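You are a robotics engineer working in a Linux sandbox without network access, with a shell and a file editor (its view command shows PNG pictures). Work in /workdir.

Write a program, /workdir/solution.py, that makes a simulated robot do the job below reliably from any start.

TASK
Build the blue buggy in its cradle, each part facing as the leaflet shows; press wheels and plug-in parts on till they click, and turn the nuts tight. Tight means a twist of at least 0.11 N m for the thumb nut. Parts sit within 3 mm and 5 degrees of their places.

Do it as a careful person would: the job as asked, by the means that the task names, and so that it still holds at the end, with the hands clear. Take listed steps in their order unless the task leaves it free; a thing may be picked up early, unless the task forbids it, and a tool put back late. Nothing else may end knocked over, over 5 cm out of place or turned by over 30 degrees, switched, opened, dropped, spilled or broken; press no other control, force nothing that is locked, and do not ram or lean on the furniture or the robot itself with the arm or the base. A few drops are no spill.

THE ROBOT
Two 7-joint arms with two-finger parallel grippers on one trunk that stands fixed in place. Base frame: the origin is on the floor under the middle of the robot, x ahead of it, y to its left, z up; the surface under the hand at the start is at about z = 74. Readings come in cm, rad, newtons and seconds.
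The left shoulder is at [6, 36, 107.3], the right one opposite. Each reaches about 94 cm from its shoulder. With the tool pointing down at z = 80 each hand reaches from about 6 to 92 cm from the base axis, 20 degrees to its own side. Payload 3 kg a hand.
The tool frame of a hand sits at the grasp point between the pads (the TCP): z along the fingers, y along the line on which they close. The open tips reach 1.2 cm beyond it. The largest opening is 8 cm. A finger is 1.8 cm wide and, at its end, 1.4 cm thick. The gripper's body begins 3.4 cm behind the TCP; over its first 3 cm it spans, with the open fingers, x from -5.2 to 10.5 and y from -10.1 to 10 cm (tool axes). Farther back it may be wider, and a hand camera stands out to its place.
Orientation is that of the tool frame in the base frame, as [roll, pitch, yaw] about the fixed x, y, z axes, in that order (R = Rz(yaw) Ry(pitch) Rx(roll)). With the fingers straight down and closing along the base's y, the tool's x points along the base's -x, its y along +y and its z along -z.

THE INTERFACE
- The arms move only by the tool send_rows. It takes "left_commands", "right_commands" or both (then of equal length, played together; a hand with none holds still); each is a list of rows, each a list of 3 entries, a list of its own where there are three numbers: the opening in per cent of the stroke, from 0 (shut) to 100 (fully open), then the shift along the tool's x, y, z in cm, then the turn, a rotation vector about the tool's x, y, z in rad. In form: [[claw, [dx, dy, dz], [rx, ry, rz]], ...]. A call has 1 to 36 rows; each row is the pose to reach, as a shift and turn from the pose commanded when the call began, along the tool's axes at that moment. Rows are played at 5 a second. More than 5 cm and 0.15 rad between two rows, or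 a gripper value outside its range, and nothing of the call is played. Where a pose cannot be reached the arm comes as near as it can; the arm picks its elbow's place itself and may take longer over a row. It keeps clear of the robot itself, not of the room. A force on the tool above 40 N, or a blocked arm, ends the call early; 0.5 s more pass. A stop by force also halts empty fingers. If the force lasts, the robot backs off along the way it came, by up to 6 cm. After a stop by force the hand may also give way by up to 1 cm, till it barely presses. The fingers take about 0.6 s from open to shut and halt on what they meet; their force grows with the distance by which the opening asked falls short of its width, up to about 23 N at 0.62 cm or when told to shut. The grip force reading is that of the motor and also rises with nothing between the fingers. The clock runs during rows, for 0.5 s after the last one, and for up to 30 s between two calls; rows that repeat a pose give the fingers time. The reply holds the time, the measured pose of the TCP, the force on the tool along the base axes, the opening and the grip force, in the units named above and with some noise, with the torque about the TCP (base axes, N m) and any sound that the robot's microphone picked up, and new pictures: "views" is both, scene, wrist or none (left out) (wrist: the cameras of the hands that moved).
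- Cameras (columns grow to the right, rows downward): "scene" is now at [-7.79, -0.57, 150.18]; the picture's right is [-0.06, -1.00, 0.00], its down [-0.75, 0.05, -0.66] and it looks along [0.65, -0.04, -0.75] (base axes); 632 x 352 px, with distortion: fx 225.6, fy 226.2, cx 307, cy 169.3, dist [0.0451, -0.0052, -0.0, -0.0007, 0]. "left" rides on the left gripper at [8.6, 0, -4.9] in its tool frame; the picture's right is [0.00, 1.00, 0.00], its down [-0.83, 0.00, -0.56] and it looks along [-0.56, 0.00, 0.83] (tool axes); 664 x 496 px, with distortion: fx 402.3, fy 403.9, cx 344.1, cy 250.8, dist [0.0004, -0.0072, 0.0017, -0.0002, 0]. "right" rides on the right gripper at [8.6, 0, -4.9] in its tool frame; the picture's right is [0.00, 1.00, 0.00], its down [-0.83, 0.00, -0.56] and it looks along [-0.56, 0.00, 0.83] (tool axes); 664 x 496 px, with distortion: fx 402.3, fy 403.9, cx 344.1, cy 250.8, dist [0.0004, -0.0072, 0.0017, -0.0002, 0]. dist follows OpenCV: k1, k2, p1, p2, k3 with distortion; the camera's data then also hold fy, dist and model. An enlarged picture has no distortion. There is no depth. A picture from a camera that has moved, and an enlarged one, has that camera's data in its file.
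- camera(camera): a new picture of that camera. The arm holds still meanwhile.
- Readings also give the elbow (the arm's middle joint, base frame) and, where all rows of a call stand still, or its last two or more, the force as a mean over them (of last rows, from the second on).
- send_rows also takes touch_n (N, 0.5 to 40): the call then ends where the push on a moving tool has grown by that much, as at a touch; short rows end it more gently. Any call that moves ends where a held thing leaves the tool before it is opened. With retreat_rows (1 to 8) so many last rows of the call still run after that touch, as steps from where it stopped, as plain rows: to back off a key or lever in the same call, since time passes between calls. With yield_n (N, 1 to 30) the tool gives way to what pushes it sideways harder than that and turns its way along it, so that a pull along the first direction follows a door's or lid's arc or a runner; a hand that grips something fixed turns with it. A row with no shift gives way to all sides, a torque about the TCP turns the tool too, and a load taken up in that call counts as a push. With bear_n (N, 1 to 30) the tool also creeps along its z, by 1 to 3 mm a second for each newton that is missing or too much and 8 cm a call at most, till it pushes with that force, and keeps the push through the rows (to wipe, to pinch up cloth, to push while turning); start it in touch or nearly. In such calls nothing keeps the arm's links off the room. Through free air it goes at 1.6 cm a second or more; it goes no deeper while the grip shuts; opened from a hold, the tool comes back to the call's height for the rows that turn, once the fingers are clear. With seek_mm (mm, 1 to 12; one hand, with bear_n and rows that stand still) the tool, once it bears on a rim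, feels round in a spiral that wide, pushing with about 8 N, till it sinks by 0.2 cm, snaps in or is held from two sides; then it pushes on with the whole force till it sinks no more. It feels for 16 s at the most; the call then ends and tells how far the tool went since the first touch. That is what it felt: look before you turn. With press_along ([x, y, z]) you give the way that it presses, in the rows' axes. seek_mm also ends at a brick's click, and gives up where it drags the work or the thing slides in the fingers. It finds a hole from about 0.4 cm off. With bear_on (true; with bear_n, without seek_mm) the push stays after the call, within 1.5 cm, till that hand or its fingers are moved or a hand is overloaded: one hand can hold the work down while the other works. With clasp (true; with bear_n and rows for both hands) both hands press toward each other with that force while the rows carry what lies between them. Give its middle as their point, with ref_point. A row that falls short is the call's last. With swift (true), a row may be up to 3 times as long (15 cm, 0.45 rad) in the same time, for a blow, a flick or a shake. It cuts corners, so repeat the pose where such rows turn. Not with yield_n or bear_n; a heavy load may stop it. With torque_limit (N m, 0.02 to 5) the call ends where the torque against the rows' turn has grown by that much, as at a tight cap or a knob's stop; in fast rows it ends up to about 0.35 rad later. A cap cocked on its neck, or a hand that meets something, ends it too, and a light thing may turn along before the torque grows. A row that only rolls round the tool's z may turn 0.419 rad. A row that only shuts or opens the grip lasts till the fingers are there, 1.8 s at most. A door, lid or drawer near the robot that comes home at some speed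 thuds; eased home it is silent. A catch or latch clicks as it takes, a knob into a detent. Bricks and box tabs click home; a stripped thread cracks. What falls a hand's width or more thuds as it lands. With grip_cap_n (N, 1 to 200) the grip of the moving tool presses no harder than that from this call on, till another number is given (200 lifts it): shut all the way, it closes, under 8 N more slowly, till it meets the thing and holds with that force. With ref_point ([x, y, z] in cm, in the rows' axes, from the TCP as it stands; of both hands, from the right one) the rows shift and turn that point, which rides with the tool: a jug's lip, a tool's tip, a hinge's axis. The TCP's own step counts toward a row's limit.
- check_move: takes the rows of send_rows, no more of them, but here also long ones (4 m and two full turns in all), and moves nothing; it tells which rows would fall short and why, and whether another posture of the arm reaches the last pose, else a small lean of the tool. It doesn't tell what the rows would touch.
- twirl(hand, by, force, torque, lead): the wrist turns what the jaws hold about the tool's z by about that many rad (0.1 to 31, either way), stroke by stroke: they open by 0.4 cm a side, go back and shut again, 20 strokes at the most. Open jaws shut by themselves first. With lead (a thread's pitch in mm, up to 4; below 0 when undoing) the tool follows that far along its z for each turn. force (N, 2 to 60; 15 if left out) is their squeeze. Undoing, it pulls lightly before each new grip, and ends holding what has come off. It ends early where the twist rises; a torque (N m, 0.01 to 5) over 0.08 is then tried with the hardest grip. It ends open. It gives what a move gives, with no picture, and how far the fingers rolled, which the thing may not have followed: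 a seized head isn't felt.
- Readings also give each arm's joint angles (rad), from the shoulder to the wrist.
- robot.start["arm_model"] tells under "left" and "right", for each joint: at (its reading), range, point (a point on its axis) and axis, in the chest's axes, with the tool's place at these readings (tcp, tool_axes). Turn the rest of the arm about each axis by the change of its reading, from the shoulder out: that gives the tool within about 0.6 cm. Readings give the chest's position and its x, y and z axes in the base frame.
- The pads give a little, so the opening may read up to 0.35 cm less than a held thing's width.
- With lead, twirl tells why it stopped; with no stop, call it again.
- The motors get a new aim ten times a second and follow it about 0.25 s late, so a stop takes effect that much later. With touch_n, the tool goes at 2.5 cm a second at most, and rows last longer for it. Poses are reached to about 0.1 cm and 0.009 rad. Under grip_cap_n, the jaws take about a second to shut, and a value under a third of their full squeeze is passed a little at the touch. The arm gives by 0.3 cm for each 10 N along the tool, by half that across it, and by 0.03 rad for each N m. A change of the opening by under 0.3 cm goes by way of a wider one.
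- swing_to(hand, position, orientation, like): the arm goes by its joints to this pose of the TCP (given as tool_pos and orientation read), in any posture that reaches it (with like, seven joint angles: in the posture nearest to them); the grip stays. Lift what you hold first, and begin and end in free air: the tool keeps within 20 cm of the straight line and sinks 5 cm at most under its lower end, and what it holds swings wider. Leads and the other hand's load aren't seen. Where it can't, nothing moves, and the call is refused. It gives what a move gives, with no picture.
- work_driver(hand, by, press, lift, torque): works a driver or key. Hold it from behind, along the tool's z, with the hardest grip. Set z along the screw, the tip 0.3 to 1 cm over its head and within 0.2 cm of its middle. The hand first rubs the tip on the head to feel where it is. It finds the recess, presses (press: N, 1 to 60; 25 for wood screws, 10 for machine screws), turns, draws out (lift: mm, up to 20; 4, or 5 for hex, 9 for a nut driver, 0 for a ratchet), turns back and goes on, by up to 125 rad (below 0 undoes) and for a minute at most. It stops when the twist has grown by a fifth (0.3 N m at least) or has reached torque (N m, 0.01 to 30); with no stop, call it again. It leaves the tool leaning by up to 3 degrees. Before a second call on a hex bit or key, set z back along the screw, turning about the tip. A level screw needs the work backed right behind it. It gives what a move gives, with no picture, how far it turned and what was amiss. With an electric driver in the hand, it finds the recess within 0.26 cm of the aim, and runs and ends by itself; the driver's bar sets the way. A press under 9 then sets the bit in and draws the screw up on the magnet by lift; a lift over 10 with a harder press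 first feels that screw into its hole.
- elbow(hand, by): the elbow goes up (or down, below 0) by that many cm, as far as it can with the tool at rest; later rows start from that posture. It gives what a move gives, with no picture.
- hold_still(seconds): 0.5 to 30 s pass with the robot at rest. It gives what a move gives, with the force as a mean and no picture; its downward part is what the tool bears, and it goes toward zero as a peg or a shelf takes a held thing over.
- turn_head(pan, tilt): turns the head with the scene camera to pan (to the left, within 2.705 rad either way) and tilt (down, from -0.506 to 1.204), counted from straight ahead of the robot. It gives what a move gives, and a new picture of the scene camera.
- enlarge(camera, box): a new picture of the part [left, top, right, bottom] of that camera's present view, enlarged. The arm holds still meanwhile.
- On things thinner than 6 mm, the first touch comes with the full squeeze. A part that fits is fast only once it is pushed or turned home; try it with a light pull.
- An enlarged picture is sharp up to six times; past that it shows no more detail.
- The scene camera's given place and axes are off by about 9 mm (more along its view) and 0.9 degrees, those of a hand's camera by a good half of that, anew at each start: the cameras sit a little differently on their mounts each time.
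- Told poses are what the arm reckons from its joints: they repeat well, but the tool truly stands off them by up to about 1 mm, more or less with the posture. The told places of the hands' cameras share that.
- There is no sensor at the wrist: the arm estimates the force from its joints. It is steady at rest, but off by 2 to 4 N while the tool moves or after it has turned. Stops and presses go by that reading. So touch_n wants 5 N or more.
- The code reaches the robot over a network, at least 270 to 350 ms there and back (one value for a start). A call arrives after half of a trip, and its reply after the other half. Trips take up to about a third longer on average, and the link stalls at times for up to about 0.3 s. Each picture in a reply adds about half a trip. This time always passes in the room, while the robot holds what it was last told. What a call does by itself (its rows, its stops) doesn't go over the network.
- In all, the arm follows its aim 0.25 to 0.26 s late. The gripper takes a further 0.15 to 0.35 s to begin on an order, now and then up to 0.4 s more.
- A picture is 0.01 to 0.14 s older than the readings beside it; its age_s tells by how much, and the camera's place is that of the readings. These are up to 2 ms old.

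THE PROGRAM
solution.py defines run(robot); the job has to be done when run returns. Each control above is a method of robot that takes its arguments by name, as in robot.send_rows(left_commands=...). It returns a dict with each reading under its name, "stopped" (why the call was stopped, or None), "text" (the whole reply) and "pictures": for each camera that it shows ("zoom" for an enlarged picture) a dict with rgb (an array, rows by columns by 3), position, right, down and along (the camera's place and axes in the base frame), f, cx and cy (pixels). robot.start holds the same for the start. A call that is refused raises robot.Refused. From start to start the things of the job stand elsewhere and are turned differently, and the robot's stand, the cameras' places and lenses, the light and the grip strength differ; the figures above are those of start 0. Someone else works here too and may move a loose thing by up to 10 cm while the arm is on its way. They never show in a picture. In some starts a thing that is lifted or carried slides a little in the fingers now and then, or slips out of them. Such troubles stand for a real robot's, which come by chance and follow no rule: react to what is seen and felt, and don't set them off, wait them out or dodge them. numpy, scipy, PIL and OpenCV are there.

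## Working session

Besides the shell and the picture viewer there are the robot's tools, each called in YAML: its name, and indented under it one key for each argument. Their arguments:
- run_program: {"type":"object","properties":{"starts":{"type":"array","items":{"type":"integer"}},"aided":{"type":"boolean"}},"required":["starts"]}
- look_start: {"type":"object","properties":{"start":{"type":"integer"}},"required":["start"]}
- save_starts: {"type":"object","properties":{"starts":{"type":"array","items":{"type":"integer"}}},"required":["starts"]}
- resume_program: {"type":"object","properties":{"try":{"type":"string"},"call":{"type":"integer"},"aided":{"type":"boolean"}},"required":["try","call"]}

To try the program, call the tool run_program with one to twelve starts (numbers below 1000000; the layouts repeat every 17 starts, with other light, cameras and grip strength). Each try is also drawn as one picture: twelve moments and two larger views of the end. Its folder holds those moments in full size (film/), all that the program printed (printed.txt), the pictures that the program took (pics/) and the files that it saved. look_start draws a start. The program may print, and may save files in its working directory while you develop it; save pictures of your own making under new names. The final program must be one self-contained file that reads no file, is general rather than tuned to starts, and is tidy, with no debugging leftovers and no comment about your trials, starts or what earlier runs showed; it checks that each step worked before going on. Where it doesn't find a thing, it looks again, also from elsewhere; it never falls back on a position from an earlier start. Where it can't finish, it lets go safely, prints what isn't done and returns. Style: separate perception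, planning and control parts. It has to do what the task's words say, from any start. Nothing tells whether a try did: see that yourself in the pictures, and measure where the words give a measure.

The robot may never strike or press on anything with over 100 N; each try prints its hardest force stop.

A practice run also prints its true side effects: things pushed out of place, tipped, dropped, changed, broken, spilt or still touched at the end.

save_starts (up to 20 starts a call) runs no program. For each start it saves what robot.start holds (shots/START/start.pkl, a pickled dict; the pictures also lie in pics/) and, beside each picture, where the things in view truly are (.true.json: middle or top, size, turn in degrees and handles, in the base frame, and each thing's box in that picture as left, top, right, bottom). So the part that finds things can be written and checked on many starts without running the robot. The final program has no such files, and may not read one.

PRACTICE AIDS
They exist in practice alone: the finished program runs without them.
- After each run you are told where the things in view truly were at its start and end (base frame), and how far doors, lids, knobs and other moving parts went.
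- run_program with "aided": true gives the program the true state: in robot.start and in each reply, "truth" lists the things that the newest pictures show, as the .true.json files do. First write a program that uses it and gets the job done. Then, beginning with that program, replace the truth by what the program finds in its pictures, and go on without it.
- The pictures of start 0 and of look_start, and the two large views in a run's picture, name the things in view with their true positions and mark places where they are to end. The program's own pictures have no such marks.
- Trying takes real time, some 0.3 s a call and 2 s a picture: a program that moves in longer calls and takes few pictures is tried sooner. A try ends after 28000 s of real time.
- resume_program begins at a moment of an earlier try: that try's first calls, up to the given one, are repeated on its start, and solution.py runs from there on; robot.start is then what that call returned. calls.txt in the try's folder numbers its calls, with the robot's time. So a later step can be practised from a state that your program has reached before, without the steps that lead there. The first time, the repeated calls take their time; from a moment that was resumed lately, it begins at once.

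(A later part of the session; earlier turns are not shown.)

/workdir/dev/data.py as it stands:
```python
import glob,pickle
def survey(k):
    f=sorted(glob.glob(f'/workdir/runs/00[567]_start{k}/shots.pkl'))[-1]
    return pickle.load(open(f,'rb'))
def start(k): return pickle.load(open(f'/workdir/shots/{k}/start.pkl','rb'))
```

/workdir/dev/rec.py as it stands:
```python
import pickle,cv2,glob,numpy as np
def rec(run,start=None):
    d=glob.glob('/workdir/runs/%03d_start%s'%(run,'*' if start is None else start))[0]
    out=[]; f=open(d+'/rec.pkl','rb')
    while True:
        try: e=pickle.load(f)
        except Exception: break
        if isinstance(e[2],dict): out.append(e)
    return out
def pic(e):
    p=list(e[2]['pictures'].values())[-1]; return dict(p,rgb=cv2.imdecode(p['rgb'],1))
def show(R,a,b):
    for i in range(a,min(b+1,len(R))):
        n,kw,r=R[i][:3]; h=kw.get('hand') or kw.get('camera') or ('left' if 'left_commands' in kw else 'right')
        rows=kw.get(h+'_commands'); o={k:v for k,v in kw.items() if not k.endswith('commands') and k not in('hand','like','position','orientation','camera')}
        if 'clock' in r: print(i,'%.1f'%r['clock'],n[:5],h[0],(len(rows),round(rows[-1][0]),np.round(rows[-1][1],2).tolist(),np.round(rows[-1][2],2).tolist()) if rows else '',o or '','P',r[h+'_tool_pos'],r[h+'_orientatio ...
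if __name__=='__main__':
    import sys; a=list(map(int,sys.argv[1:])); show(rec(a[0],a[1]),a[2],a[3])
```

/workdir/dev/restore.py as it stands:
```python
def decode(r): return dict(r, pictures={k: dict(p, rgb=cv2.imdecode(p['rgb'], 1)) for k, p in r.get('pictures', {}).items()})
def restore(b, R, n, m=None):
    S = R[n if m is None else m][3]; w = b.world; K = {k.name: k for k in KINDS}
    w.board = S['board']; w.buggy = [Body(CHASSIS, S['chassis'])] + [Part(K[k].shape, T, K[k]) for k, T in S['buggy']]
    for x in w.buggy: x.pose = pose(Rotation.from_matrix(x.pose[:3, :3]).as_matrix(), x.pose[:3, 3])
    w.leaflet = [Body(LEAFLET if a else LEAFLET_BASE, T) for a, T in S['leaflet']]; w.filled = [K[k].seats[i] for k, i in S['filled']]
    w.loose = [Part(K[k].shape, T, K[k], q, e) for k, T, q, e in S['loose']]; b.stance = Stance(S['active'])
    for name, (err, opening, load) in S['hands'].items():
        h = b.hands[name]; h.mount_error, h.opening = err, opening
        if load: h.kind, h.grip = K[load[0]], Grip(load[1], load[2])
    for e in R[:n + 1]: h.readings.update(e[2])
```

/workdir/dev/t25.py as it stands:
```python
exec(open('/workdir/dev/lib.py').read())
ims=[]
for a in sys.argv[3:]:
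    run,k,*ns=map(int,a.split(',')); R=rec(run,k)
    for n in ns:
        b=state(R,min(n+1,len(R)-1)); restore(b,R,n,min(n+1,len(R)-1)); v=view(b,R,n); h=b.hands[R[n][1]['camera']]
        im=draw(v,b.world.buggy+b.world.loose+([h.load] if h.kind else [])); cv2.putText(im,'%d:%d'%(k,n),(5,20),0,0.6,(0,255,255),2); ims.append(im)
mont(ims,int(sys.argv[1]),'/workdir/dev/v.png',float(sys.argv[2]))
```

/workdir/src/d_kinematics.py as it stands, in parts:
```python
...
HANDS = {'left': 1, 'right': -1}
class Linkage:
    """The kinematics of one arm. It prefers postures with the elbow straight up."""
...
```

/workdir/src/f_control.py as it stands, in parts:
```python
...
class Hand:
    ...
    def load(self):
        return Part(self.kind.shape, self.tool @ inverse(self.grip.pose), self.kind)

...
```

run_program:
  starts: [49,18,19,21,22,23,24,25]
  aided: true

```text
start 49: the program ran to its end; ended at 1292 s after 590 calls; force stops 0; side effects: none; picture: runs/020_start49/film.png
truly, at the start (base frame, cm): drive motor middle [41.6, 14.4, 76.9], turned 5.0 degrees; drive motor middle [41.6, -12.4, 76.9], turned 175.0 degrees; buggy battery middle [47.6, 34.5, 77.4], turned 98.0 degrees; deck spacer middle [30.7, 12.6, 75.9], turned 92.0 degrees; deck spacer middle [53.5, 38.8, 75.9], turned 61.0 degrees; deck spacer middle [62.1, 18.9, 77.7], turned 3.0 degrees; deck spacer middle [31.9, 8.7, 75.9], turned -175.0 degrees; upper deck middle [56.1, -14.2, 77.4], turned -90.0 degrees; drive wheel middle [46.1, 22.0, 76.5], turned 130.0 degrees; drive wheel middle [33.9, -32.3, 76.5], turned 75.0 degrees; thumb nut middle [63.3, 10.7, 76.4], turned -128.0 degrees; thumb nut middle [70.8, 35.3, 74.6], turned 34.0 degrees; thumb nut middle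 [47.6, 13.3, 76.4], turned 73.0 degrees; thumb nut middle [41.1, 8.6, 76.4], turned -1.0 degrees; computer board middle [63.4, -30.3, 76.8], turned 70.0 degrees; driver board middle [47.3, -26.0, 76.9], turned 149.0 degrees
truly, at the end (base frame, cm): drive motor middle [47.5, 5.3, 79.5], turned 80.0 degrees; drive motor middle [47.2, -3.0, 79.5], turned 97.0 degrees; deck spacer middle [42.2, -2.3, 80.3], turned 52.0 degrees; deck spacer middle [53.9, 4.6, 80.3], turned -10.0 degrees; deck spacer middle [53.7, -2.7, 80.3], turned -24.0 degrees; deck spacer middle [42.3, 4.9, 80.3], turned -155.0 degrees; upper deck middle [48.1, 1.2, 82.2], turned -92.0 degrees; drive wheel middle [45.1, -4.4, 79.5], turned 179.0 degrees; drive wheel middle [45.4, 6.8, 79.5], turned -2.0 degrees; thumb nut middle [42.1, -2.3, 83.7], turned -125.0 degrees; thumb nut middle [42.3, 4.9, 83.7], turned -13.0 degrees; thumb nut middle [53.9, 4.5, 83.7], turned 106.0 degrees; thumb nut middle [53.7, -2.7, 83.7], turned -64.0 degrees; computer board middle [49.1, 1.1, 84.2], turned -92.0 degrees; driver board middle [48.7, 1.1, 85.7], turned -91.0 degrees; range finder middle [42.1, 1.3, 84.1], turned -91.0 degrees
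The buggy is built.

start 18: the program ran to its end; ended at 1189 s after 539 calls; force stops 0; side effects: none; picture: runs/020_start18/film.png
truly, at the start (base frame, cm): drive motor middle [36.6, 19.4, 76.9], turned 5.0 degrees; drive motor middle [36.6, -7.4, 76.9], turned 175.0 degrees; buggy battery middle [29.6, 29.9, 77.4], turned -105.0 degrees; deck spacer middle [54.5, 17.1, 77.7], turned 63.0 degrees; deck spacer middle [41.1, 14.4, 77.7], turned 11.0 degrees; deck spacer middle [62.6, 38.9, 75.9], turned -91.0 degrees; deck spacer middle [57.7, 30.0, 77.7], turned -70.0 degrees; upper deck middle [50.0, -9.0, 77.4], turned -90.0 degrees; drive wheel middle [50.6, 24.2, 76.5], turned 2.0 degrees; drive wheel middle [35.1, -21.0, 76.5], turned 98.0 degrees; thumb nut middle [58.6, 44.4, 74.6], turned -143.0 degrees; thumb nut middle [57.8, 16.6, 76.4], turned 165.0 degrees; thumb nut middle [38.7, 28.3, 76.4], turned -128.0 degrees; thumb nut middle [54.3, 38.7, 76.4], turned 165.0 degrees; computer board middle [25.0, -12.9, 76.1], turned 20.0 degrees; driver board middle [35.7, -31.5, 75.1], turned 159.0 degrees
truly, at the end (base frame, cm): drive motor middle [42.4, 1.9, 79.5], turned 99.0 degrees; deck spacer middle [48.9, 2.5, 80.3], turned 108.0 degrees; deck spacer middle [37.2, 2.4, 80.3], turned -71.0 degrees; upper deck middle [43.1, 6.0, 82.2], turned -90.0 degrees; drive wheel middle [40.3, 0.4, 79.5], turned 0.0 degrees; drive wheel middle [40.2, 11.7, 79.5], turned 0.0 degrees; thumb nut middle [48.8, 9.7, 83.7], turned 174.0 degrees; thumb nut middle [48.8, 2.5, 83.7], turned 132.0 degrees; thumb nut middle [37.2, 9.6, 83.7], turned -143.0 degrees; thumb nut middle [37.2, 2.4, 83.7], turned 111.0 degrees; computer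 board middle [44.1, 6.0, 84.1], turned -90.0 degrees; driver board middle [43.7, 6.0, 85.7], turned -90.0 degrees; range finder middle [37.1, 6.0, 84.1], turned -90.0 degrees; light bar middle [43.1, 10.2, 83.4], turned -90.0 degrees; light bar middle [43.1, 1.8, 83.4], turned -90.0 degrees
The buggy is built.

start 19: the program ran to its end; ended at 849 s after 416 calls; force stops 1, the hardest at 40 N; side effects: none; picture: runs/020_start19/film.png
truly, at the start (base frame, cm): drive motor middle [36.6, 19.4, 76.9], turned 5.0 degrees; drive motor middle [36.6, -7.3, 76.9], turned 175.0 degrees; buggy battery middle [65.3, 35.1, 75.6], turned 116.0 degrees; deck spacer middle [52.4, 33.8, 77.7], turned -56.0 degrees; deck spacer middle [38.2, 23.3, 77.7], turned -70.0 degrees; deck spacer middle [53.1, 13.4, 77.7], turned 69.0 degrees; deck spacer middle [39.0, 26.5, 77.7], turned 101.0 degrees; upper deck middle [50.0, -9.0, 77.4], turned -90.0 degrees; drive wheel middle [30.7, 12.7, 76.5], turned 106.0 degrees; drive wheel middle [30.7, 0.8, 76.5], turned -144.0 degrees; thumb nut middle [32.5, 25.6, 76.4], turned -137.0 degrees; thumb nut middle [35.9, 42.5, 74.6], turned 141.0 degrees; thumb nut middle [56.0, 43.9, 74.6], turned -43.0 degrees; thumb nut middle [24.9, 30.3, 74.6], turned -66.0 degrees; computer board middle [50.4, -19.8, 76.8], turned 16.0 degrees; driver board middle [55.1, -29.7, 75.6], turned -174.0 degrees
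truly, at the end (base frame, cm): drive motor middle [42.2, 10.1, 79.5], turned 83.0 degrees; deck spacer middle [37.2, 9.4, 80.3], turned -39.0 degrees; deck spacer middle [48.7, 9.7, 80.3], turned -8.0 degrees; upper deck middle [43.0, 6.0, 82.2], turned -89.0 degrees; drive wheel middle [40.0, 11.5, 79.5], turned -179.0 degrees; drive wheel middle [40.4, 0.3, 79.5], turned -178.0 degrees; thumb nut middle [37.3, 2.2, 83.7], turned -157.0 degrees; thumb nut middle [48.9, 2.5, 83.7], turned 22.0 degrees; thumb nut middle [48.7, 9.7, 83.7], turned -97.0 degrees; thumb nut middle [37.1, 9.4, 83.7], turned 78.0 degrees; computer board middle [44.0, 6.0, 84.1], turned -88.0 degrees; driver board middle [43.6, 6.0, 85.7], turned -89.0 degrees; range finder middle [37.1, 5.9, 84.1], turned -89.0 degrees; light bar middle [42.9, 10.2, 83.4], turned 92.0 degrees; light bar middle [43.1, 1.8, 83.4], turned 91.0 degrees
The buggy is built.

start 21: the program ran to its end; ended at 861 s after 574 calls; force stops 0; side effects: none; picture: runs/020_start21/film.png
truly, at the start (base frame, cm): drive motor middle [36.6, 14.4, 76.9], turned 5.0 degrees; drive motor middle [36.6, -12.4, 76.9], turned 175.0 degrees; buggy battery middle [65.5, 32.6, 75.6], turned 99.0 degrees; deck spacer middle [44.2, 19.3, 77.7], turned 180.0 degrees; deck spacer middle [56.9, 9.1, 77.7], turned 113.0 degrees; deck spacer middle [51.9, 1.0, 77.7], turned 10.0 degrees; deck spacer middle [39.4, 38.1, 75.9], turned 117.0 degrees; upper deck middle [50.0, -14.0, 77.4], turned -90.0 degrees; drive wheel middle [52.0, 41.4, 74.7], turned -126.0 degrees; drive wheel middle [28.1, -27.7, 76.5], turned 159.0 degrees; thumb nut middle [28.7, 33.8, 76.4], turned -4.0 degrees; thumb nut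 middle [51.1, 32.7, 76.4], turned 48.0 degrees; thumb nut middle [28.3, 30.2, 76.4], turned -18.0 degrees; thumb nut middle [60.9, 39.5, 74.6], turned 161.0 degrees; computer board middle [48.4, -33.9, 76.5], turned 29.0 degrees; driver board middle [31.5, -5.9, 76.9], turned 70.0 degrees
truly, at the end (base frame, cm): deck spacer middle [48.8, -2.6, 80.3], turned 156.0 degrees; deck spacer middle [37.2, -2.5, 80.3], turned 19.0 degrees; deck spacer middle [37.3, 4.7, 80.3], turned 103.0 degrees; upper deck middle [43.0, 1.1, 82.2], turned -91.0 degrees; drive wheel middle [52.0, 41.4, 74.7], turned -126.0 degrees; drive wheel middle [28.1, -27.7, 76.5], turned 159.0 degrees; thumb nut middle [28.7, 33.8, 76.4], turned -4.0 degrees; thumb nut middle [37.2, -2.5, 83.7], turned 1.0 degrees; thumb nut middle [28.3, 30.2, 76.4], turned -18.0 degrees; thumb nut middle [48.8, -2.6, 83.7], turned 87.0 degrees; computer board middle [48.4, -33.9, 76.5], turned 29.0 degrees; driver board middle [31.5, -5.9, 76.9], turned 70.0 degrees; range finder middle [36.6, -36.9, 75.4], turned -71.0 degrees; light bar middle [47.8, 13.4, 76.6], turned 105.0 degrees; light bar middle [48.9, 20.9, 76.6], turned 14.0 degrees
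Stopped: the left hand fell 30.5 cm short (None).
Not fitted: 2 x nut, 2 x wheel, 1 x computer, 1 x driver, 1 x sensor, 2 x strip.

start 22: the program ran to its end; ended at 509 s after 242 calls; force stops 0; side effects: none; picture: runs/020_start22/film.png
truly, at the start (base frame, cm): drive motor middle [36.6, 19.4, 76.9], turned 5.0 degrees; drive motor middle [36.6, -7.4, 76.9], turned 175.0 degrees; buggy battery middle [47.2, 17.6, 77.4], turned 25.0 degrees; deck spacer middle [31.6, 6.0, 77.7], turned 165.0 degrees; deck spacer middle [48.6, 25.7, 77.7], turned 148.0 degrees; deck spacer middle [50.4, 38.7, 77.7], turned 82.0 degrees; deck spacer middle [56.8, 13.6, 77.7], turned 6.0 degrees; upper deck middle [51.2, -7.4, 77.4], turned 94.0 degrees; drive wheel middle [33.2, 42.2, 75.3], turned -179.0 degrees; drive wheel middle [29.2, -23.7, 76.5], turned -174.0 degrees; thumb nut middle [29.3, 29.6, 76.4], turned -1.0 degrees; thumb nut middle [41.1, 34.4, 76.4], turned 160.0 degrees; thumb nut middle [47.1, 46.8, 74.6], turned 148.0 degrees; thumb nut middle [26.4, 11.7, 74.6], turned 157.0 degrees; computer board middle [42.6, -23.2, 76.8], turned 10.0 degrees; driver board middle [56.3, 7.5, 76.9], turned 130.0 degrees
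truly, at the end (base frame, cm): drive motor middle [42.3, 10.2, 79.5], turned 8.0 degrees; drive motor middle [42.2, 1.9, 79.5], turned 178.0 degrees; buggy battery middle [42.9, 6.1, 80.0], turned -90.0 degrees; deck spacer middle [48.8, 2.4, 80.3], turned -115.0 degrees; deck spacer middle [37.1, 2.5, 80.3], turned 171.0 degrees; deck spacer middle [37.2, 9.7, 80.3], turned 56.0 degrees; deck spacer middle [48.8, 9.7, 80.3], turned -43.0 degrees; upper deck middle [51.2, -7.4, 77.4], turned 94.0 degrees; drive wheel middle [33.2, 42.2, 75.3], turned -179.0 degrees; drive wheel middle [29.2, -23.7, 76.5], turned -174.0 degrees; thumb nut middle [29.3, 29.6, 76.4], turned -1.0 degrees; thumb nut middle [41.1, 34.4, 76.4], turned 160.0 degrees; thumb nut middle [47.1, 46.8, 74.6], turned 148.0 degrees; thumb nut middle [26.4, 11.7, 74.6], turned 157.0 degrees; computer board middle [42.6, -23.2, 76.8], turned 10.0 degrees; driver board middle [56.3, 7.5, 76.9], turned 130.0 degrees
Stopped: no hand can get at the deck.
Not fitted: 1 x deck, 4 x nut, 2 x wheel, 1 x computer, 1 x driver, 1 x sensor, 2 x strip.

start 23: the program ran to its end; ended at 1122 s after 537 calls; force stops 0; side effects: none; picture: runs/020_start23/film.png
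truly, at the start (base frame, cm): drive motor middle [41.6, 19.4, 76.9], turned 5.0 degrees; drive motor middle [41.6, -7.4, 76.9], turned 175.0 degrees; buggy battery middle [55.0, 18.5, 77.4], turned -90.0 degrees; deck spacer middle [59.9, 8.1, 77.7], turned 110.0 degrees; deck spacer middle [32.0, 6.5, 75.9], turned 127.0 degrees; deck spacer middle [47.1, 42.0, 75.9], turned 124.0 degrees; deck spacer middle [34.1, 29.9, 77.7], turned 153.0 degrees; upper deck middle [55.0, -9.0, 77.4], turned -90.0 degrees; drive wheel middle [54.2, 41.6, 75.4], turned 25.0 degrees; drive wheel middle [40.5, -15.0, 76.5], turned -90.0 degrees; thumb nut middle [51.4, 25.2, 76.4], turned 166.0 degrees; thumb nut middle [70.5, 31.4, 74.6], turned -32.0 degrees; thumb nut middle [33.8, 35.5, 76.4], turned 156.0 degrees; thumb nut middle [33.4, 23.9, 76.4], turned 167.0 degrees; computer board middle [55.8, -29.9, 76.0], turned 44.0 degrees; driver board middle [33.7, -10.8, 76.9], turned -11.0 degrees
truly, at the end (base frame, cm): drive motor middle [45.7, 1.0, 79.9], turned 81.0 degrees; deck spacer middle [52.1, -0.3, 80.7], turned -179.0 degrees; deck spacer middle [43.0, 9.9, 80.7], turned 38.0 degrees; deck spacer middle [41.0, 2.9, 80.7], turned 84.0 degrees; upper deck middle [47.6, 4.7, 82.6], turned -106.0 degrees; drive wheel middle [43.3, 0.1, 79.9], turned 164.0 degrees; drive wheel middle [53.4, 22.3, 76.5], turned -118.0 degrees; thumb nut middle [54.1, 6.6, 84.1], turned 138.0 degrees; thumb nut middle [43.0, 9.9, 84.1], turned 4.0 degrees; thumb nut middle [52.1, -0.3, 84.1], turned 120.0 degrees; thumb nut middle [41.0, 3.0, 84.1], turned 121.0 degrees; computer board middle [55.7, -30.0, 76.0], turned 44.0 degrees; driver board middle [33.7, -10.8, 76.9], turned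 -11.0 degrees; range finder middle [47.4, -19.1, 77.2], turned -28.0 degrees; light bar middle [38.7, 9.1, 76.6], turned -173.0 degrees; light bar middle [36.5, 42.7, 74.8], turned 117.0 degrees
The wheel clicked, but was not seen to sit true.
Stopped: the buggy is not where it was.
Not fitted: 1 x wheel, 1 x computer, 1 x driver, 1 x sensor, 2 x strip.

start 24: the program ran to its end; ended at 1157 s after 484 calls; force stops 0; side effects: none; picture: runs/020_start24/film.png
truly, at the start (base frame, cm): drive motor middle [41.6, 19.4, 76.9], turned 5.0 degrees; drive motor middle [41.6, -7.4, 76.9], turned 175.0 degrees; buggy battery middle [35.7, 41.8, 77.0], turned 16.0 degrees; deck spacer middle [45.2, 15.0, 77.7], turned -158.0 degrees; deck spacer middle [36.8, 10.2, 77.7], turned -123.0 degrees; deck spacer middle [40.2, 33.1, 77.7], turned 125.0 degrees; deck spacer middle [52.4, 34.0, 77.7], turned -15.0 degrees; upper deck middle [57.3, -6.2, 77.4], turned 89.0 degrees; drive wheel middle [60.2, 39.4, 76.5], turned -93.0 degrees; drive wheel middle [63.2, -20.9, 76.5], turned 151.0 degrees; thumb nut middle [47.7, 42.3, 74.6], turned 161.0 degrees; thumb nut middle [61.7, 3.5, 76.4], turned 2.0 degrees; thumb nut middle [66.2, 44.8, 74.6], turned -174.0 degrees; thumb nut middle [34.4, 22.8, 76.4], turned 27.0 degrees; computer board middle [60.1, -30.5, 76.1], turned 83.0 degrees; driver board middle [50.4, -34.6, 75.1], turned 77.0 degrees
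truly, at the end (base frame, cm): drive motor middle [47.3, 10.1, 79.5], turned 82.0 degrees; drive motor middle [47.4, 1.8, 79.5], turned 99.0 degrees; deck spacer middle [53.8, 9.6, 80.3], turned -78.0 degrees; deck spacer middle [42.2, 9.5, 80.3], turned -108.0 degrees; deck spacer middle [53.9, 2.4, 80.3], turned -35.0 degrees; upper deck middle [48.1, 6.0, 82.2], turned -90.0 degrees; drive wheel middle [45.3, 0.3, 79.5], turned 1.0 degrees; drive wheel middle [45.2, 11.5, 79.5], turned 1.0 degrees; thumb nut middle [53.9, 2.4, 83.7], turned 52.0 degrees; thumb nut middle [42.3, 2.3, 83.7], turned 114.0 degrees; thumb nut middle [53.8, 9.6, 83.7], turned 138.0 degrees; thumb nut middle [42.2, 9.5, 83.7], turned 4.0 degrees; computer board middle [49.1, 6.0, 84.2], turned -90.0 degrees; driver board middle [48.7, 6.0, 85.7], turned -90.0 degrees; range finder middle [42.1, 5.9, 84.1], turned -90.0 degrees; light bar middle [48.1, 1.8, 83.4], turned -90.0 degrees
The buggy is built.

start 25: the program ran to its end; ended at 1033 s after 479 calls; force stops 0; side effects: none; picture: runs/020_start25/film.png
truly, at the start (base frame, cm): drive motor middle [41.6, 9.4, 76.9], turned 5.0 degrees; drive motor middle [41.6, -17.4, 76.9], turned 175.0 degrees; buggy battery middle [37.2, -12.3, 77.4], turned 93.0 degrees; deck spacer middle [32.2, 29.0, 75.9], turned -49.0 degrees; deck spacer middle [50.0, 27.9, 77.7], turned 26.0 degrees; deck spacer middle [69.1, 24.1, 75.9], turned 127.0 degrees; deck spacer middle [57.3, 12.2, 77.7], turned 107.0 degrees; upper deck middle [55.0, -19.0, 77.4], turned -90.0 degrees; drive wheel middle [39.2, 32.1, 75.3], turned 122.0 degrees; drive wheel middle [35.2, -1.7, 76.5], turned 147.0 degrees; thumb nut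 middle [52.5, 33.3, 74.6], turned -31.0 degrees; thumb nut middle [62.2, -1.2, 76.4], turned -174.0 degrees; thumb nut middle [31.6, 6.7, 74.9], turned 90.0 degrees; thumb nut middle [31.5, 14.8, 74.9], turned -96.0 degrees; computer board middle [40.9, -24.5, 76.8], turned 125.0 degrees; driver board middle [41.7, -42.5, 75.1], turned 45.0 degrees
truly, at the end (base frame, cm): drive motor middle [47.3, -8.1, 79.5], turned 99.0 degrees; deck spacer middle [42.2, -7.5, 80.3], turned -106.0 degrees; deck spacer middle [53.9, -7.6, 80.3], turned 95.0 degrees; upper deck middle [48.1, -3.9, 82.2], turned -90.0 degrees; drive wheel middle [45.3, 1.7, 79.5], turned 179.0 degrees; drive wheel middle [45.3, -9.6, 79.5], turned 1.0 degrees; thumb nut middle [42.3, -0.3, 83.7], turned -23.0 degrees; thumb nut middle [53.8, -7.6, 83.7], turned 52.0 degrees; thumb nut middle [42.2, -7.5, 83.7], turned 159.0 degrees; thumb nut middle [53.9, -0.4, 83.7], turned 96.0 degrees; computer board middle [49.1, -3.9, 84.2], turned -90.0 degrees; driver board middle [48.7, -3.9, 85.7], turned -91.0 degrees; range finder middle [42.2, -3.9, 84.1], turned -90.0 degrees; light bar middle [48.1, -8.1, 83.4], turned 90.0 degrees; light bar middle [48.1, 0.3, 83.4], turned -90.0 degrees
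The buggy is built.
```

```bash
cd /workdir; python dev/lg.py 20 23 | head -24; python dev/lg.py 20 21 | head -14; python dev/lg.py 20 22 | head -8;  python dev/lg.py 20 19
```

```text
== 23 L6
94 190s confirm False spacer [31.9 6.4 75.8] [0 0 168] q0.94 err[-0.12 -0.05 -0.09] [0. 0. 0.] [0. 0. 0.] q [0.57 0.7 ]
94 190s TROUBLE the spacer does not lie as it did
146 294s held [0.03 -0. -0.07] [0.3 -2.9 -0. ] q [0.56 0.66] err [-0.08 -0.04 -0.03]
148 297s held [0.07 0.02 -0.05] [0.1 3.5 0. ] q [0.7 0.88] err [-0.08 -0.08 0.02]
212 417s PLAN nut [70.5 31.4 74.4] [0 0 -50] q0.93 | l lean11 w2.0 c0.8 | l lean11 w2.0 c0.4 SPOT 4s
223 444s held [0.16 -0.06 -0.28] [-0.2 -0.8 0. ] q [0.87 0.95] err [0.02 -0.03 0.12]
264 525s buggy 0.21 [-0.02 0.04 0.18] [0.2 -0. -0.1]
264 525s seated wheel [-0.09 -0.47 -0.03] [0.5 -0. 0.8] q0.26
270 537s buggy 0.22 [-0.02 0.04 0.18] [0.2 -0. -0.1]
270 537s seated wheel [0.15 0.01 0.13] [-0.5 -0.2 1. ] q0.40
279 557s buggy 0.19 [-0.02 0.04 0.18] [0.2 -0. -0.1]
279 557s TROUBLE the buggy is not where it was
302 608s examine wheel [53. 22.5 76.4] [0 0 150] q1.07 err[-0.01 -0.03 -0.06] 2 moved 0.97 0.39
302 608s PLAN wheel [53. 22.5 76.4] [0 0 150] q1.07 | l lean22 w5.8 c0.9 | l lean68 w5.8 c3.5 [-2.81 4.9 ] 2s
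308 622s REFUSED swing_to it found no way there; nothing moved
308 622s TROUBLE swing_to was refused: it found no way there; nothing moved
311 629s buggy 0.27 [-0.02 0.04 0.18] [0.2 -0. -0.1]
311 629s TROUBLE the buggy is not where it was
334 679s examine wheel [53. 22.4 76.4] [0 0 146] q1.06 err[-0.08 -0.02 -0.06] 2 moved 0.97 0.40
334 679s PLAN wheel [53. 22.4 76.4] [0 0 146] q1.06 | l lean22 w5.8 c0.9 | l lean68 w5.8 c3.9 [-2.81 4.9 ] 1s
342 701s buggy 0.19 [-0.02 0.04 0.18] [0.2 -0. -0.1]
342 701s TROUBLE the buggy is not where it was
361 739s forgot wheel [53.5 22.3 77.2] [0 22 -30] q0.00 err[0.5 -0.1 0.73]
== 21 L4
157 311s send_rows stopped in row 8 (right hand): it sank and bears again, or is held from two sides F [-0.3, 1.2, 0.8]
157 311s SEEK [-0.07 -0.04 -1.32] [-0.2 0.4 -0.3] stopped in row 8 (right hand): it sank and bears again, or is held from two sides; the com
173 348s send_rows stopped in row 8 (left hand): it sank and bears again, or is held from two sides F [-1.6, 2.2, 1.3]
173 348s SEEK [0.1 -0.55 -0.5 ] [0.2 0.1 0.1] stopped in row 8 (left hand): it sank and bears again, or is held from two sides; the commande
192 385s REFUSED swing_to it found no way there; nothing moved
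192 385s TROUBLE swing_to was refused: it found no way there; nothing moved
193 387s REFUSED swing_to it found no way there; nothing moved
193 387s TROUBLE swing_to was refused: it found no way there; nothing moved
194 389s REFUSED swing_to it found no way there; nothing moved
194 389s TROUBLE swing_to was refused: it found no way there; nothing moved
199 397s REFUSED swing_to it found no way there; nothing moved
199 397s TROUBLE swing_to was refused: it found no way there; nothing moved
200 401s REFUSED swing_to it found no way there; nothing moved
== 22 L5
140 289s PLAN None | - | - SPOT 1s
140 289s TROUBLE no hand can get at the deck
151 309s PLAN None | - | - SPOT 0s
151 309s TROUBLE no hand can get at the deck
161 331s PLAN None | - | - SPOT 0s
161 331s TROUBLE no hand can get at the deck
171 352s PLAN None | - | - SPOT 0s
== 19 L2
102 210s send_rows stopped in row 1 (left hand): the force on the tool passed its limit at 40 N (the readings are from after the stop) F [-1
109 227s send_rows stopped in row 8 (left hand): it sank and bears again, or is held from two sides F [1.4, -1.5, -1.7]
109 227s SEEK [-0.06 0.11 0.02] [-0.4 -0.5 0.1] stops so far: 1, the hardest at 40 N stopped in row 8 (left hand): it sank and bears again, 
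109 227s push False [0.01 0.05 0.3 ] [-0.3 -0.4 0.1] dF [2.1 -3.6 -3.1]
113 241s send_rows stopped in row 8 (left hand): it sank and bears again, or is held from two sides F [-0.4, -0.3, 1.0]
113 241s SEEK [0.26 0.12 0.01] [-0.1 0.4 -0.3] stops so far: 1, the hardest at 40 N stopped in row 8 (left hand): it sank and bears again, o
113 241s push False [0.29 0.06 0.28] [0.2 0.2 -0.3] dF [1. 3.2 3.9]
115 244s held [0.01 0. 0.14] [0.4 5.3 0. ] q [0.72 0.81] err [-0.07 -0.01 0.19]
168 341s REFUSED swing_to it found no way there; nothing moved
168 341s TROUBLE swing_to was refused: it found no way there; nothing moved
169 343s REFUSED swing_to it found no way there; nothing moved
169 343s TROUBLE swing_to was refused: it found no way there; nothing moved
170 344s REFUSED swing_to it found no way there; nothing moved
170 344s TROUBLE swing_to was refused: it found no way there; nothing moved
181 368s TROUBLE the nut slipped from the fingers
232 469s PLAN nut [25. 30.4 74.6] [180 0 58] q1.07 | l lean0 w2.0 c2.7 | r lean0 w2.0 c0.5 [-5.8 3.6] HANDOVER 3s
239 486s REFUSED swing_to it found no way there; nothing moved
239 486s TROUBLE swing_to was refused: it found no way there; nothing moved
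259 535s REFUSED swing_to it found no way there; nothing moved
259 535s TROUBLE swing_to was refused: it found no way there; nothing moved
260 536s REFUSED swing_to it found no way there; nothing moved
260 536s TROUBLE swing_to was refused: it found no way there; nothing moved
353 734s REFUSED swing_to it found no way there; nothing moved
353 734s TROUBLE swing_to was refused: it found no way there; nothing moved
354 736s REFUSED swing_to it found no way there; nothing moved
354 736s TROUBLE swing_to was refused: it found no way there; nothing moved
375 778s PLAN strip [28.7 41.3 75.8] [-14 32 61] q0.90 | l lean35 w1.2 c1.1 | l lean0 w1.2 c0.0 SPOT 5s
408 849s END real 1221s cpu 106s
```

```bash
cd /workdir && awk '$1>=247 && $1<=264' runs/020_start23/log.txt | cut -c1-150; python dev/rec.py 20 23 258 264;  rm dev/v.png; python dev/t25.py 2 0.9 20,23,260,264; grep -h "PLAN wheel" runs/020*/log.txt runs/019*/log.txt | cut -d'|' -f2- | sort | uniq | head -40
```

```text
249 492s examine wheel [54.1 41.6 75.4] [-24 4 10] q1.00 err[-0.05 -0.02 -0.03] 2 moved 0.18 0.00
249 492s PLAN wheel [54.1 41.6 75.4] [-24 4 10] q1.00 | l lean3 w5.8 c0.3 | l lean68 w5.8 c2.0 [-2.81 -4.9 ] 2s
252 500s confirm True wheel [54.2 41.5 75.5] [-24 4 9] q1.00 err[-0.03 -0.07 0.07] [0.02 -0.05 0.11] [-0.2 0.3 -0.1] q [1.05 1.05]
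254 506s gap 5.66 36.1
258 512s held [-0.09 -0.06 -0.07] [-0.6 -0.2 0.2] q [0.73 0.84] err [-0.09 -0.07 0.08]
258 512s buggy 0.54 [-0.03 0.13 0.14] [0.1 -0. -0.3]
260 516s held [-0.02 0.01 -0.01] [-0.2 0.9 0.1] q [0.73 0.79] err [-0.07 -0.01 0.01]
260 516s buggy 0.61 [-0.02 0.04 0.18] [0.2 -0. -0.1]
261 521s send_rows None heard: snap F [0.4, -6.1, -0.2]
261 521s push True [-0.04 0.1 0.03] [-0.4 -0.1 -0. ] dF [-9.5 -9.1 0.8]
264 525s buggy 0.21 [-0.02 0.04 0.18] [0.2 -0. -0.1]
264 525s seated wheel [-0.09 -0.47 -0.03] [0.5 -0. 0.8] q0.26
259 515.8 send_ l (8, 0, [-8.55, -2.41, 3.73], [0.0, -0.0, -0.0])  P [45.1, -1.69, 79.82] [2.531, -1.103, 2.133] F [9.9, 3.0, -1.0] T 1.03 g 5.66 36.3 
261 521.2 send_ l (17, 0, [0.79, -0.01, 1.67], [0.01, -0.01, -0.0]) {'touch_n': 11} P [45.02, -0.19, 79.94] [2.554, -1.084, 2.117] F [0.4, -6.1, -0.2] T -0.23 g 5.66 35.7 
262 523.1 send_ l (1, 84, [0.0, 0.0, 0.0], [0.0, 0.0, 0.0])  P [45.03, -0.2, 79.94] [2.554, -1.084, 2.117] F [0.5, 1.6, 0.5] T -0.17 g 6.67 0.0 
263 525.0 send_ l (5, 84, [4.58, 0.0, -2.02], [0.0, 0.0, 0.0])  P [43.8, 0.16, 84.7] [2.566, -1.086, 2.114] F [1.1, -0.4, -3.7] T -0.03 g 6.67 0.0 
 l lean0 w5.8 c0.0 | l lean0 w5.8 c0.1 SPOT 4s
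 l lean0 w5.8 c0.1 | l lean0 w5.8 c0.0 SPOT 4s
 l lean0 w5.8 c0.2 | l lean0 w5.8 c0.2 SPOT 4s
 l lean0 w5.8 c0.3 | l lean0 w5.8 c0.3 SPOT 4s
 l lean0 w5.8 c0.4 | l lean0 w5.8 c0.5 SPOT 4s
 l lean0 w5.8 c0.4 | l lean0 w5.8 c0.6 SPOT 4s
 l lean11 w5.8 c0.5 | l lean11 w5.8 c0.5 SPOT 4s
 l lean22 w5.8 c0.9 | l lean68 w5.8 c3.5 [-2.81 4.9 ] 2s
 l lean22 w5.8 c0.9 | l lean68 w5.8 c3.9 [-2.81 4.9 ] 1s
 l lean22 w5.8 c1.1 | l lean68 w5.8 c2.0 [-2.81 -4.9 ] 2s
 l lean22 w5.8 c1.2 | l lean67 w5.8 c2.2 [-2.81 4.9 ] 1s
 l lean22 w5.8 c1.3 | l lean68 w5.8 c2.4 [-2.81 4.9 ] 1s
 l lean22 w5.8 c1.4 | l lean67 w5.8 c2.3 [-2.81 4.9 ] 2s
 l lean23 w5.8 c1.1 | l lean67 w5.8 c1.9 [-2.81 -4.9 ] 3s
 l lean23 w5.8 c1.2 | l lean68 w5.8 c2.0 [-2.81 -4.9 ] 3s
 l lean23 w5.8 c1.3 | l lean67 w5.8 c2.0 [-2.81 -4.9 ] 2s
 l lean23 w5.8 c1.3 | l lean67 w5.8 c2.3 [-2.81 4.9 ] 1s
 l lean23 w5.8 c1.4 | l lean67 w5.8 c2.3 [-2.81 4.9 ] 1s
 l lean23 w5.8 c1.4 | l lean67 w5.8 c2.4 [-2.81 4.9 ] 1s
 l lean23 w5.8 c1.9 | l lean68 w5.8 c2.4 [-2.81 4.9 ] 1s
 l lean3 w5.8 c0.3 | l lean68 w5.8 c2.0 [-2.81 -4.9 ] 2s
 l lean36 w5.8 c0.9 | l lean34 w5.8 c1.2 [-2.81 4.9 ] 1s
 l lean56 w5.8 c1.7 | l lean37 w5.8 c1.9 [-2.81 -4.9 ] 1s
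 r lean0 w5.8 c0.4 | r lean0 w5.8 c0.5 SPOT 4s
 r lean0 w5.8 c0.5 | r lean0 w5.8 c0.5 SPOT 4s
 r lean18 w5.8 c1.4 | r lean45 w5.8 c1.1 [-2.81 4.9 ] 2s
 r lean22 w5.8 c1.2 | r lean67 w5.8 c2.3 [-2.81 -4.9 ] 1s
 r lean35 w5.8 c0.8 | r lean34 w5.8 c1.1 [-2.81 -4.9 ] 1s
 r lean56 w5.8 c1.8 | r lean34 w5.8 c1.8 [-2.81 -4.9 ] 3s
 r lean56 w5.8 c2.0 | r lean34 w5.8 c1.8 [-2.81 -4.9 ] 3s
 r lean56 w5.8 c2.1 | r lean37 w5.8 c1.8 [-2.81 4.9 ] 1s
```

View /workdir/dev/v.png

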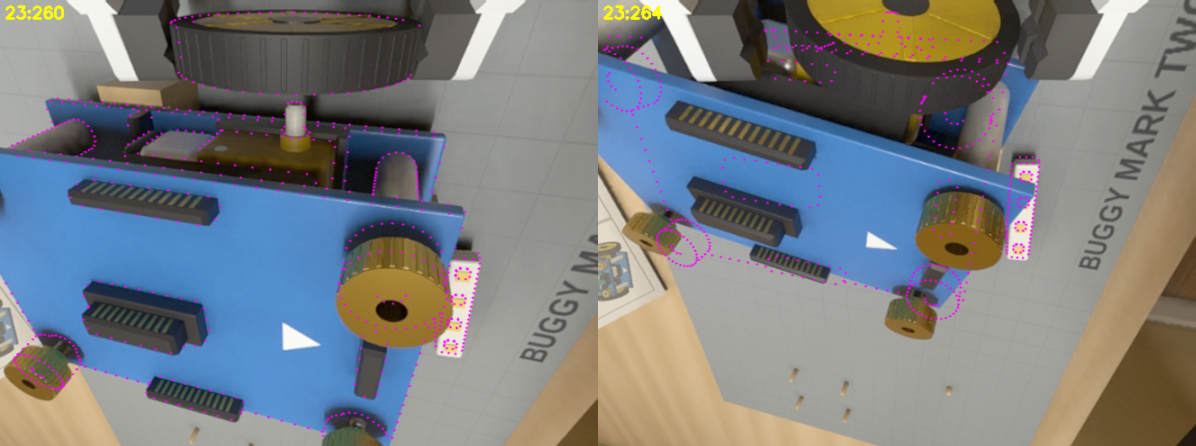

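```bash
cd /workdir && cat src/d_kinematics.py; cat > dev/t36.py <<'EOF'
"refused swings"
exec(open('/workdir/dev/lib.py').read())
for d in sorted(glob.glob('/workdir/runs/%s_start*'%sys.argv[1])):
    f=open(d+'/rec.pkl','rb'); n=-1; c=0; prev=None
    while True:
        try: e=pickle.load(f)
        except Exception: break
        if isinstance(e[2],dict):
            n+=1
            if n==0: L={h:Linkage(e[2],h) for h in HANDS}
            if 'left_joint angles' in e[2]: r=e[2]
        elif e[0]=='swing_to' and c<7:
            c+=1; h=e[1]['hand']; q=np.array(r[h+'_joint angles']); g=np.array(e[1]['like'])
            print(d[-7:],n,h[0],np.round(r[h+'_tool_pos']),np.round(e[1]['position']),q,g-q,e[2][:22])
print(L['left'].lowest,L['left'].highest)
EOF
python dev/t36.py 020
```

```text
# ======================================================================================
# Planning
# ======================================================================================

HANDS = {'left': 1, 'right': -1}


class Linkage:
    """The kinematics of one arm. It prefers postures with the elbow straight up."""

    MARGIN = 0.1

    def __init__(self, start, hand):
        model = start['arm_model'][hand]
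        chest = pose(np.transpose(start['chest axes']), start['chest position'])
        self.zero = np.array(model['at'])
        self.lowest, self.highest = np.transpose(model['range']) + [[self.MARGIN], [-self.MARGIN]]
        self.points = apply(chest, model['point'])
        self.axes = unit(model['axis']) @ chest[:3, :3].T
        self.tool = chest @ pose(np.transpose(model['tool_axes']), model['tcp'])

    def forward(self, joints):
        """Tool poses, joint points and joint axes for rows of joint angles."""
        R, p = np.tile(np.eye(3), (len(joints), 1, 1)), np.zeros((len(joints), 3))
        points, axes = [], []
        for point, axis, angle in zip(self.points, self.axes, (joints - self.zero).T[:, :, None, None]):
            points.append(R @ point + p)
            axes.append(R @ axis)
            K = np.cross(np.eye(3), axis)
            R = R @ (np.eye(3) + np.sin(angle) * K + (1 - np.cos(angle)) * (K @ K))
            p = points[-1] - R @ point
        tools = np.tile(np.eye(4), (len(joints), 1, 1))
        tools[:, :3, :3], tools[:, :3, 3] = R, p
        return tools @ self.tool, np.stack(points, 1), np.stack(axes, 1)

    def descend(self, targets, joints):
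        """Joint angles near the given ones that reach the targets, and whether they do."""
        for posture_weight in [4] * 14 + [0.5] * 4 + [0] * 5:
            tools, points, axes = self.forward(joints)
            twist = Rotation.from_matrix(targets[:, :3, :3] @ tools[:, :3, :3].transpose(0, 2, 1)).as_rotvec()
            error = np.c_[targets[:, :3, 3] - tools[:, :3, 3], 25 * twist]
            J = np.concatenate([np.cross(axes, tools[:, None, :3, 3] - points), 25 * axes], 2)
            pull = posture_weight ** 2 * np.eye(7)[2]
            step = np.linalg.solve(J @ J.transpose(0, 2, 1) + np.diag(pull + 4),
                                   J @ error[:, :, None] - (pull * joints)[:, :, None])[:, :, 0]
            step /= np.maximum(1, np.abs(step).max(1, keepdims=True) / 0.5)
            joints = np.clip(joints + step, self.lowest, self.highest)
        return joints, np.linalg.norm(error, axis=1) < 0.15

    def solve(self, targets):
        """For each tool pose the easiest posture and its strain (infinite where there is none)."""
        targets = np.reshape(targets, (-1, 4, 4))
        guesses = np.tile([[0, 0.3, 0, 2.1, roll, 0.9, 0] for roll in (0, 1.4, -1.4)], (len(targets), 1))
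        wanted = np.repeat(targets, 3, 0)
        reach = wanted[:, :3, 3] - 20 * wanted[:, :3, 2] - self.points[0]
        guesses[:, 0] = np.arctan2(reach[:, 1], reach[:, 0]) * self.axes[0, 2]
        tools, _, axes = self.forward(guesses)
        have, want = tools[:, :3, :2].transpose(0, 2, 1), wanted[:, :3, :2].transpose(0, 2, 1)
        spin = np.arctan2(dot(np.cross(have, want).sum(1), axes[:, 6]), dot(have, want).sum(1))
        middle = (self.lowest + self.highest) / 2
        guesses[:, 6] = (spin - middle[6] + np.pi) % (2 * np.pi) - np.pi + middle[6]
        joints, reached = self.descend(wanted, np.clip(guesses, self.lowest, self.highest))
        room = np.minimum(joints - self.lowest, self.highest - joints)
        strain = (joints ** 2 @ [0, 0, 1, 0, 0.15, 0, 0.03] + 2 * np.maximum(0, 0.35 - room).sum(1)
                  + 3 * np.maximum(0, 0.3 - joints[:, 5]) + 2 * np.maximum(0, 1 - joints[:, 3]))
        strain = np.where(reached, strain, np.inf).reshape(-1, 3)
        return joints.reshape(-1, 3, 7)[np.arange(len(targets)), strain.argmin(1)], strain.min(1)

    def limbs(self, joints):
        """Points along the middle of the arm, from the elbow to the hand, for rows of joint angles."""
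        tools, points, _ = self.forward(np.atleast_2d(joints))
        tips, along = tools[:, :3, 3], tools[:, :3, 2]
        forearm = [points[:, 3] + share * (points[:, 4] - points[:, 3]) for share in np.linspace(0, 1, 6)]
        return np.stack(forearm + [tips - back * along for back in (25, 19, 13)], 1)
start18 75 r [41. 10. 87.] [29. 30. 84.] [ 0.92  0.37 -0.01  2.12  0.    0.65  0.91] [ 0.31  0.36  0.01 -0.54  0.    0.18  0.58] it found no way there;
start19 168 r [ 48. -12. 110.] [22. 25. 88.] [ 0.53 -0.26 -0.01  2.28 -0.03  1.07  0.02] [ 0.79  0.72  0.01 -0.3  -0.02 -0.47  0.29] it found no way there;
start19 169 r [ 41.   9. 101.] [22. 25. 88.] [ 0.92  0.1   0.01  2.12 -0.04  0.84  0.17] [ 0.41  0.36 -0.01 -0.15 -0.   -0.24  0.14] it found no way there;
start19 170 r [33. 19. 95.] [22. 25. 88.] [ 1.11  0.28  0.01  2.05 -0.05  0.72  0.25] [ 0.21  0.18 -0.01 -0.08  0.   -0.12  0.06] it found no way there;
start19 239 l [25. 30. 83.] [46. 26. 86.] [ 1.32  0.08 -1.13  2.82 -2.88 -0.3   0.42] [-0.46 -0.03  0.57 -0.16  2.39  0.82 -0.31] it found no way there;
start19 259 r [34. 11. 94.] [30. 13. 88.] [ 1.11  0.3   0.05  2.01 -0.44  1.14 -0.47] [ 0.26  0.21 -0.05 -0.04 -0.49  0.17 -0.16] it found no way there;
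start19 260 r [32. 12. 90.] [30. 13. 88.] [ 1.21  0.41  0.07  1.99 -0.7   1.23 -0.54] [ 0.17  0.11 -0.06 -0.02 -0.23  0.08 -0.09] it found no way there;
start19 353 r [37.  6. 91.] [29. 33. 88.] [ 0.92  0.23  0.04  2.19 -0.16  0.88 -0.51] [ 0.32  0.43 -0.04 -0.5   0.33 -0.35  0.05] it found no way there;
start21 192 r [ 54. -15. 111.] [28. 30. 83.] [ 0.37 -0.08  0.04  2.07  0.    1.16 -0.18] [ 0.88  0.85 -0.04 -0.49 -0.   -0.35  0.24] it found no way there;
start21 193 r [49. 11. 99.] [28. 30. 83.] [ 0.78  0.34  0.05  1.82 -0.02  0.98 -0.05] [ 0.46  0.42 -0.05 -0.24  0.02 -0.18  0.11] it found no way there;
start21 194 r [40. 22. 91.] [28. 30. 83.] [ 1.03  0.55  0.02  1.7  -0.01  0.89  0.01] [ 0.22  0.21 -0.02 -0.13  0.01 -0.09  0.05] it found no way there;
start21 199 r [38. 25. 96.] [17. 28. 96.] [ 0.99  0.53  0.08  1.61  0.12  1.01 -1.63] [ 0.44 -0.12 -0.08  0.2  -0.29 -0.12  2.99] it found no way there;
start21 200 r [28. 27. 96.] [17. 28. 96.] [ 1.21  0.46  0.04  1.72 -0.02  0.94 -0.14] [ 0.22 -0.06 -0.04  0.1  -0.15 -0.06  1.5 ] it found no way there;
start21 200 r [28. 27. 96.] [22. 28. 96.] [ 1.21  0.46  0.04  1.72 -0.02  0.94 -0.14] [ 0.11 -0.03 -0.02  0.05 -0.07 -0.03  0.75] it found no way there;
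start21 200 r [28. 27. 96.] [25. 28. 96.] [ 1.21  0.46  0.04  1.72 -0.02  0.94 -0.14] [ 0.06 -0.02 -0.01  0.02 -0.04 -0.01  0.38] it found no way there;
start23 308 l [53. 23. 83.] [45. 14. 90.] [ 0.19  0.38  0.01  2.2   0.33  0.89 -2.67] [-0.04 -0.17 -0.01  0.32  1.12  0.32  3.39] it found no way there;
start24 60 r [45. 10. 87.] [29. 31. 93.] [0.86 0.43 0.   2.03 0.   0.69 0.87] [ 0.38  0.1  -0.   -0.24 -0.1  -0.13 -0.59] it found no way there;
start24 61 r [39. 21. 90.] [29. 31. 93.] [ 1.05  0.48  0.01  1.91 -0.06  0.63  0.57] [ 0.19  0.05 -0.01 -0.11 -0.04 -0.07 -0.3 ] it found no way there;
start24 62 r [34. 26. 91.] [29. 31. 93.] [ 1.13  0.5   0.02  1.84 -0.09  0.6   0.43] [ 0.12  0.02 -0.02 -0.05 -0.01 -0.04 -0.16] it found no way there;
[-2.76 -1.63 -2.76  0.2  -2.76 -0.48 -3.55] [2.76 1.63 2.76 2.94 2.76 3.02 1.98]
```

```bash
cd /workdir && awk '$1>=150 && $1<=260' runs/020_start21/log.txt | grep -v -E "REFUSED|refused|buggy|stock|gap" | cut -c1-150 | head -40; python dev/rec.py 20 21 171 173
```

```text
153 301s held [0.01 0.05 0.02] [-0.3 0.2 0.1] q [0.78 0.77] err [-0.05 0.02 0.01]
155 304s held [-0.03 -0.01 0.01] [0. -0. 0.] q [0.82 0.82] err [-0.02 0.04 0.01]
156 307s send_rows stopped in row 8 (right hand): TOUCH F [0.8, 2.2, -0.3]
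157 311s send_rows stopped in row 8 (right hand): it sank and bears again, or is held from two sides F [-0.3, 1.2, 0.8]
157 311s SEEK [-0.07 -0.04 -1.32] [-0.2 0.4 -0.3] stopped in row 8 (right hand): it sank and bears again, or is held from two sides; the commanded pos
157 311s push True [-0.02 -0.01 0.11] [-0.1 0.3 -0.3] dF [-0.7 2.1 0.8]
160 314s seated deck [0.01 0.06 0.1 ] [0.2 0.3 -0.1] q0.90
160 314s PLAN nut [61. 39.6 74.6] [0 0 178] q0.93 | l lean0 w2.0 c0.2 | l lean0 w2.0 c0.1 [5.8 -3.6] 1s
164 324s confirm True nut [61. 39.6 74.6] [0 0 178] q0.93 err[0.07 0.08 -0.04] [-0.06 -0.02 0.01] [0. -0. -0.] q [0.79 0.8 ]
169 334s held [0.03 0.04 -0.06] [0.1 -0.3 -0. ] q [0.94 0.98] err [0.11 -0.11 0.02]
171 336s held [0.04 0.01 -0.01] [-0. -0.2 -0. ] q [0.93 0.95] err [0.12 -0.01 -0.03]
172 339s send_rows stopped in row 9 (left hand): TOUCH F [0.3, 0.3, 0.3]
173 348s send_rows stopped in row 8 (left hand): it sank and bears again, or is held from two sides F [-1.6, 2.2, 1.3]
173 348s SEEK [0.1 -0.55 -0.5 ] [0.2 0.1 0.1] stopped in row 8 (left hand): it sank and bears again, or is held from two sides; the commanded pose is 
173 348s push True [0.13 -0.49 0.4 ] [0.3 0.1 0.1] dF [-3.6 0.6 0.8]
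175 351s PLAN nut [51.2 32.8 76.3] [0 0 -28] q0.99 | l lean0 w2.0 c0.4 | l lean0 w2.0 c0.1 [-5.8 -3.6] 1s
178 357s confirm True nut [51.2 32.7 76.4] [0 0 -28] q0.99 err[0.1 0.03 -0.05] [0.03 -0.04 0.01] [-0. -0. -0.] q [0.98 1. ]
184 367s held [-0.02 0.08 -0.11] [0.1 -0.1 -0. ] q [0.95 0.99] err [0.14 -0.03 -0.02]
186 370s held [0.07 -0.04 0.03] [-0.1 -0.3 -0. ] q [0.91 0.94] err [0.11 -0.09 -0. ]
187 374s push True [0.01 0.01 0.45] [-0.1 -0.1 0. ] dF [-2.9 -2.8 2.8]
189 377s PLAN nut [28.3 30.3 76.3] [0 0 -82] q0.88 | r lean0 w2.0 c0.9 | r lean0 w2.0 c0.3 [5.8 3.6] 1s
205 409s examine nut [28.3 30.2 76.4] [0 0 3] q1.09 err[-0. -0.01 -0.02] 2 moved 0.14 0.00
205 409s PLAN nut [28.3 30.2 76.4] [0 0 3] q1.09 | r lean0 w2.0 c0.7 | r lean0 w2.0 c0.1 [5.8 3.6] 1s
217 434s examine nut [28.3 30.2 76.4] [0 0 4] q1.07 err[-0. -0.01 0.01] 2 moved 0.03 0.00
217 434s PLAN nut [28.3 30.2 76.4] [0 0 4] q1.07 | r lean0 w2.0 c0.8 | r lean0 w2.0 c0.1 [5.8 3.6] 1s
229 460s examine nut [28.3 30.2 76.4] [0 0 3] q1.05 err[-0. 0.01 0. ] 2 moved 0.01 0.00
229 460s PLAN nut [28.3 30.2 76.4] [0 0 3] q1.05 | r lean0 w2.0 c0.9 | r lean0 w2.0 c0.1 [5.8 3.6] 1s
241 486s examine nut [28.3 30.2 76.4] [0 0 5] q1.03 err[-0.02 0.02 -0.03] 2 moved 0.04 0.00
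241 486s PLAN nut [28.7 33.9 76.3] [0 0 -174] q0.94 | r lean0 w2.0 c1.1 | r lean0 w2.0 c0.3 [5.8 3.6] 1s
252 510s examine nut [28.7 33.8 76.4] [0 0 -153] q1.07 err[-0.03 -0.01 -0.02] 2 moved 0.16 0.00
252 510s PLAN nut [28.7 33.8 76.4] [0 0 -153] q1.07 | r lean0 w2.0 c1.1 | r lean0 w2.0 c0.1 [5.8 3.6] 1s
172 339.1 send_ l (11, 0, [0.04, -0.03, 1.26], [-0.0, 0.0, -0.0]) {'touch_n': 7} P [48.82, -2.43, 85.01] [3.138, -0.01, 2.365] F [0.3, 0.3, 0.3] T 0.17 g 1.89 43.1 stopped in row 9 (left hand): the force on the tool changed 
173 347.5 send_ l (8, 0, [0.0, 0.0, 0.0], [0.0, 0.0, 0.0]) {'bear_n': 7, 'seek_mm': 4, 'press_along': [-0.010351730427766452, -0.0027986019346891923, 0.9999425030992336]} P [48.92, -2.98, 84.51] [3.137, -0.014, 2.367] F [-1.6, 2.2, 1.3] T 0.1 g 1.89 42.7 stopped in row 8 (left hand): it sank and bears again, or is
```

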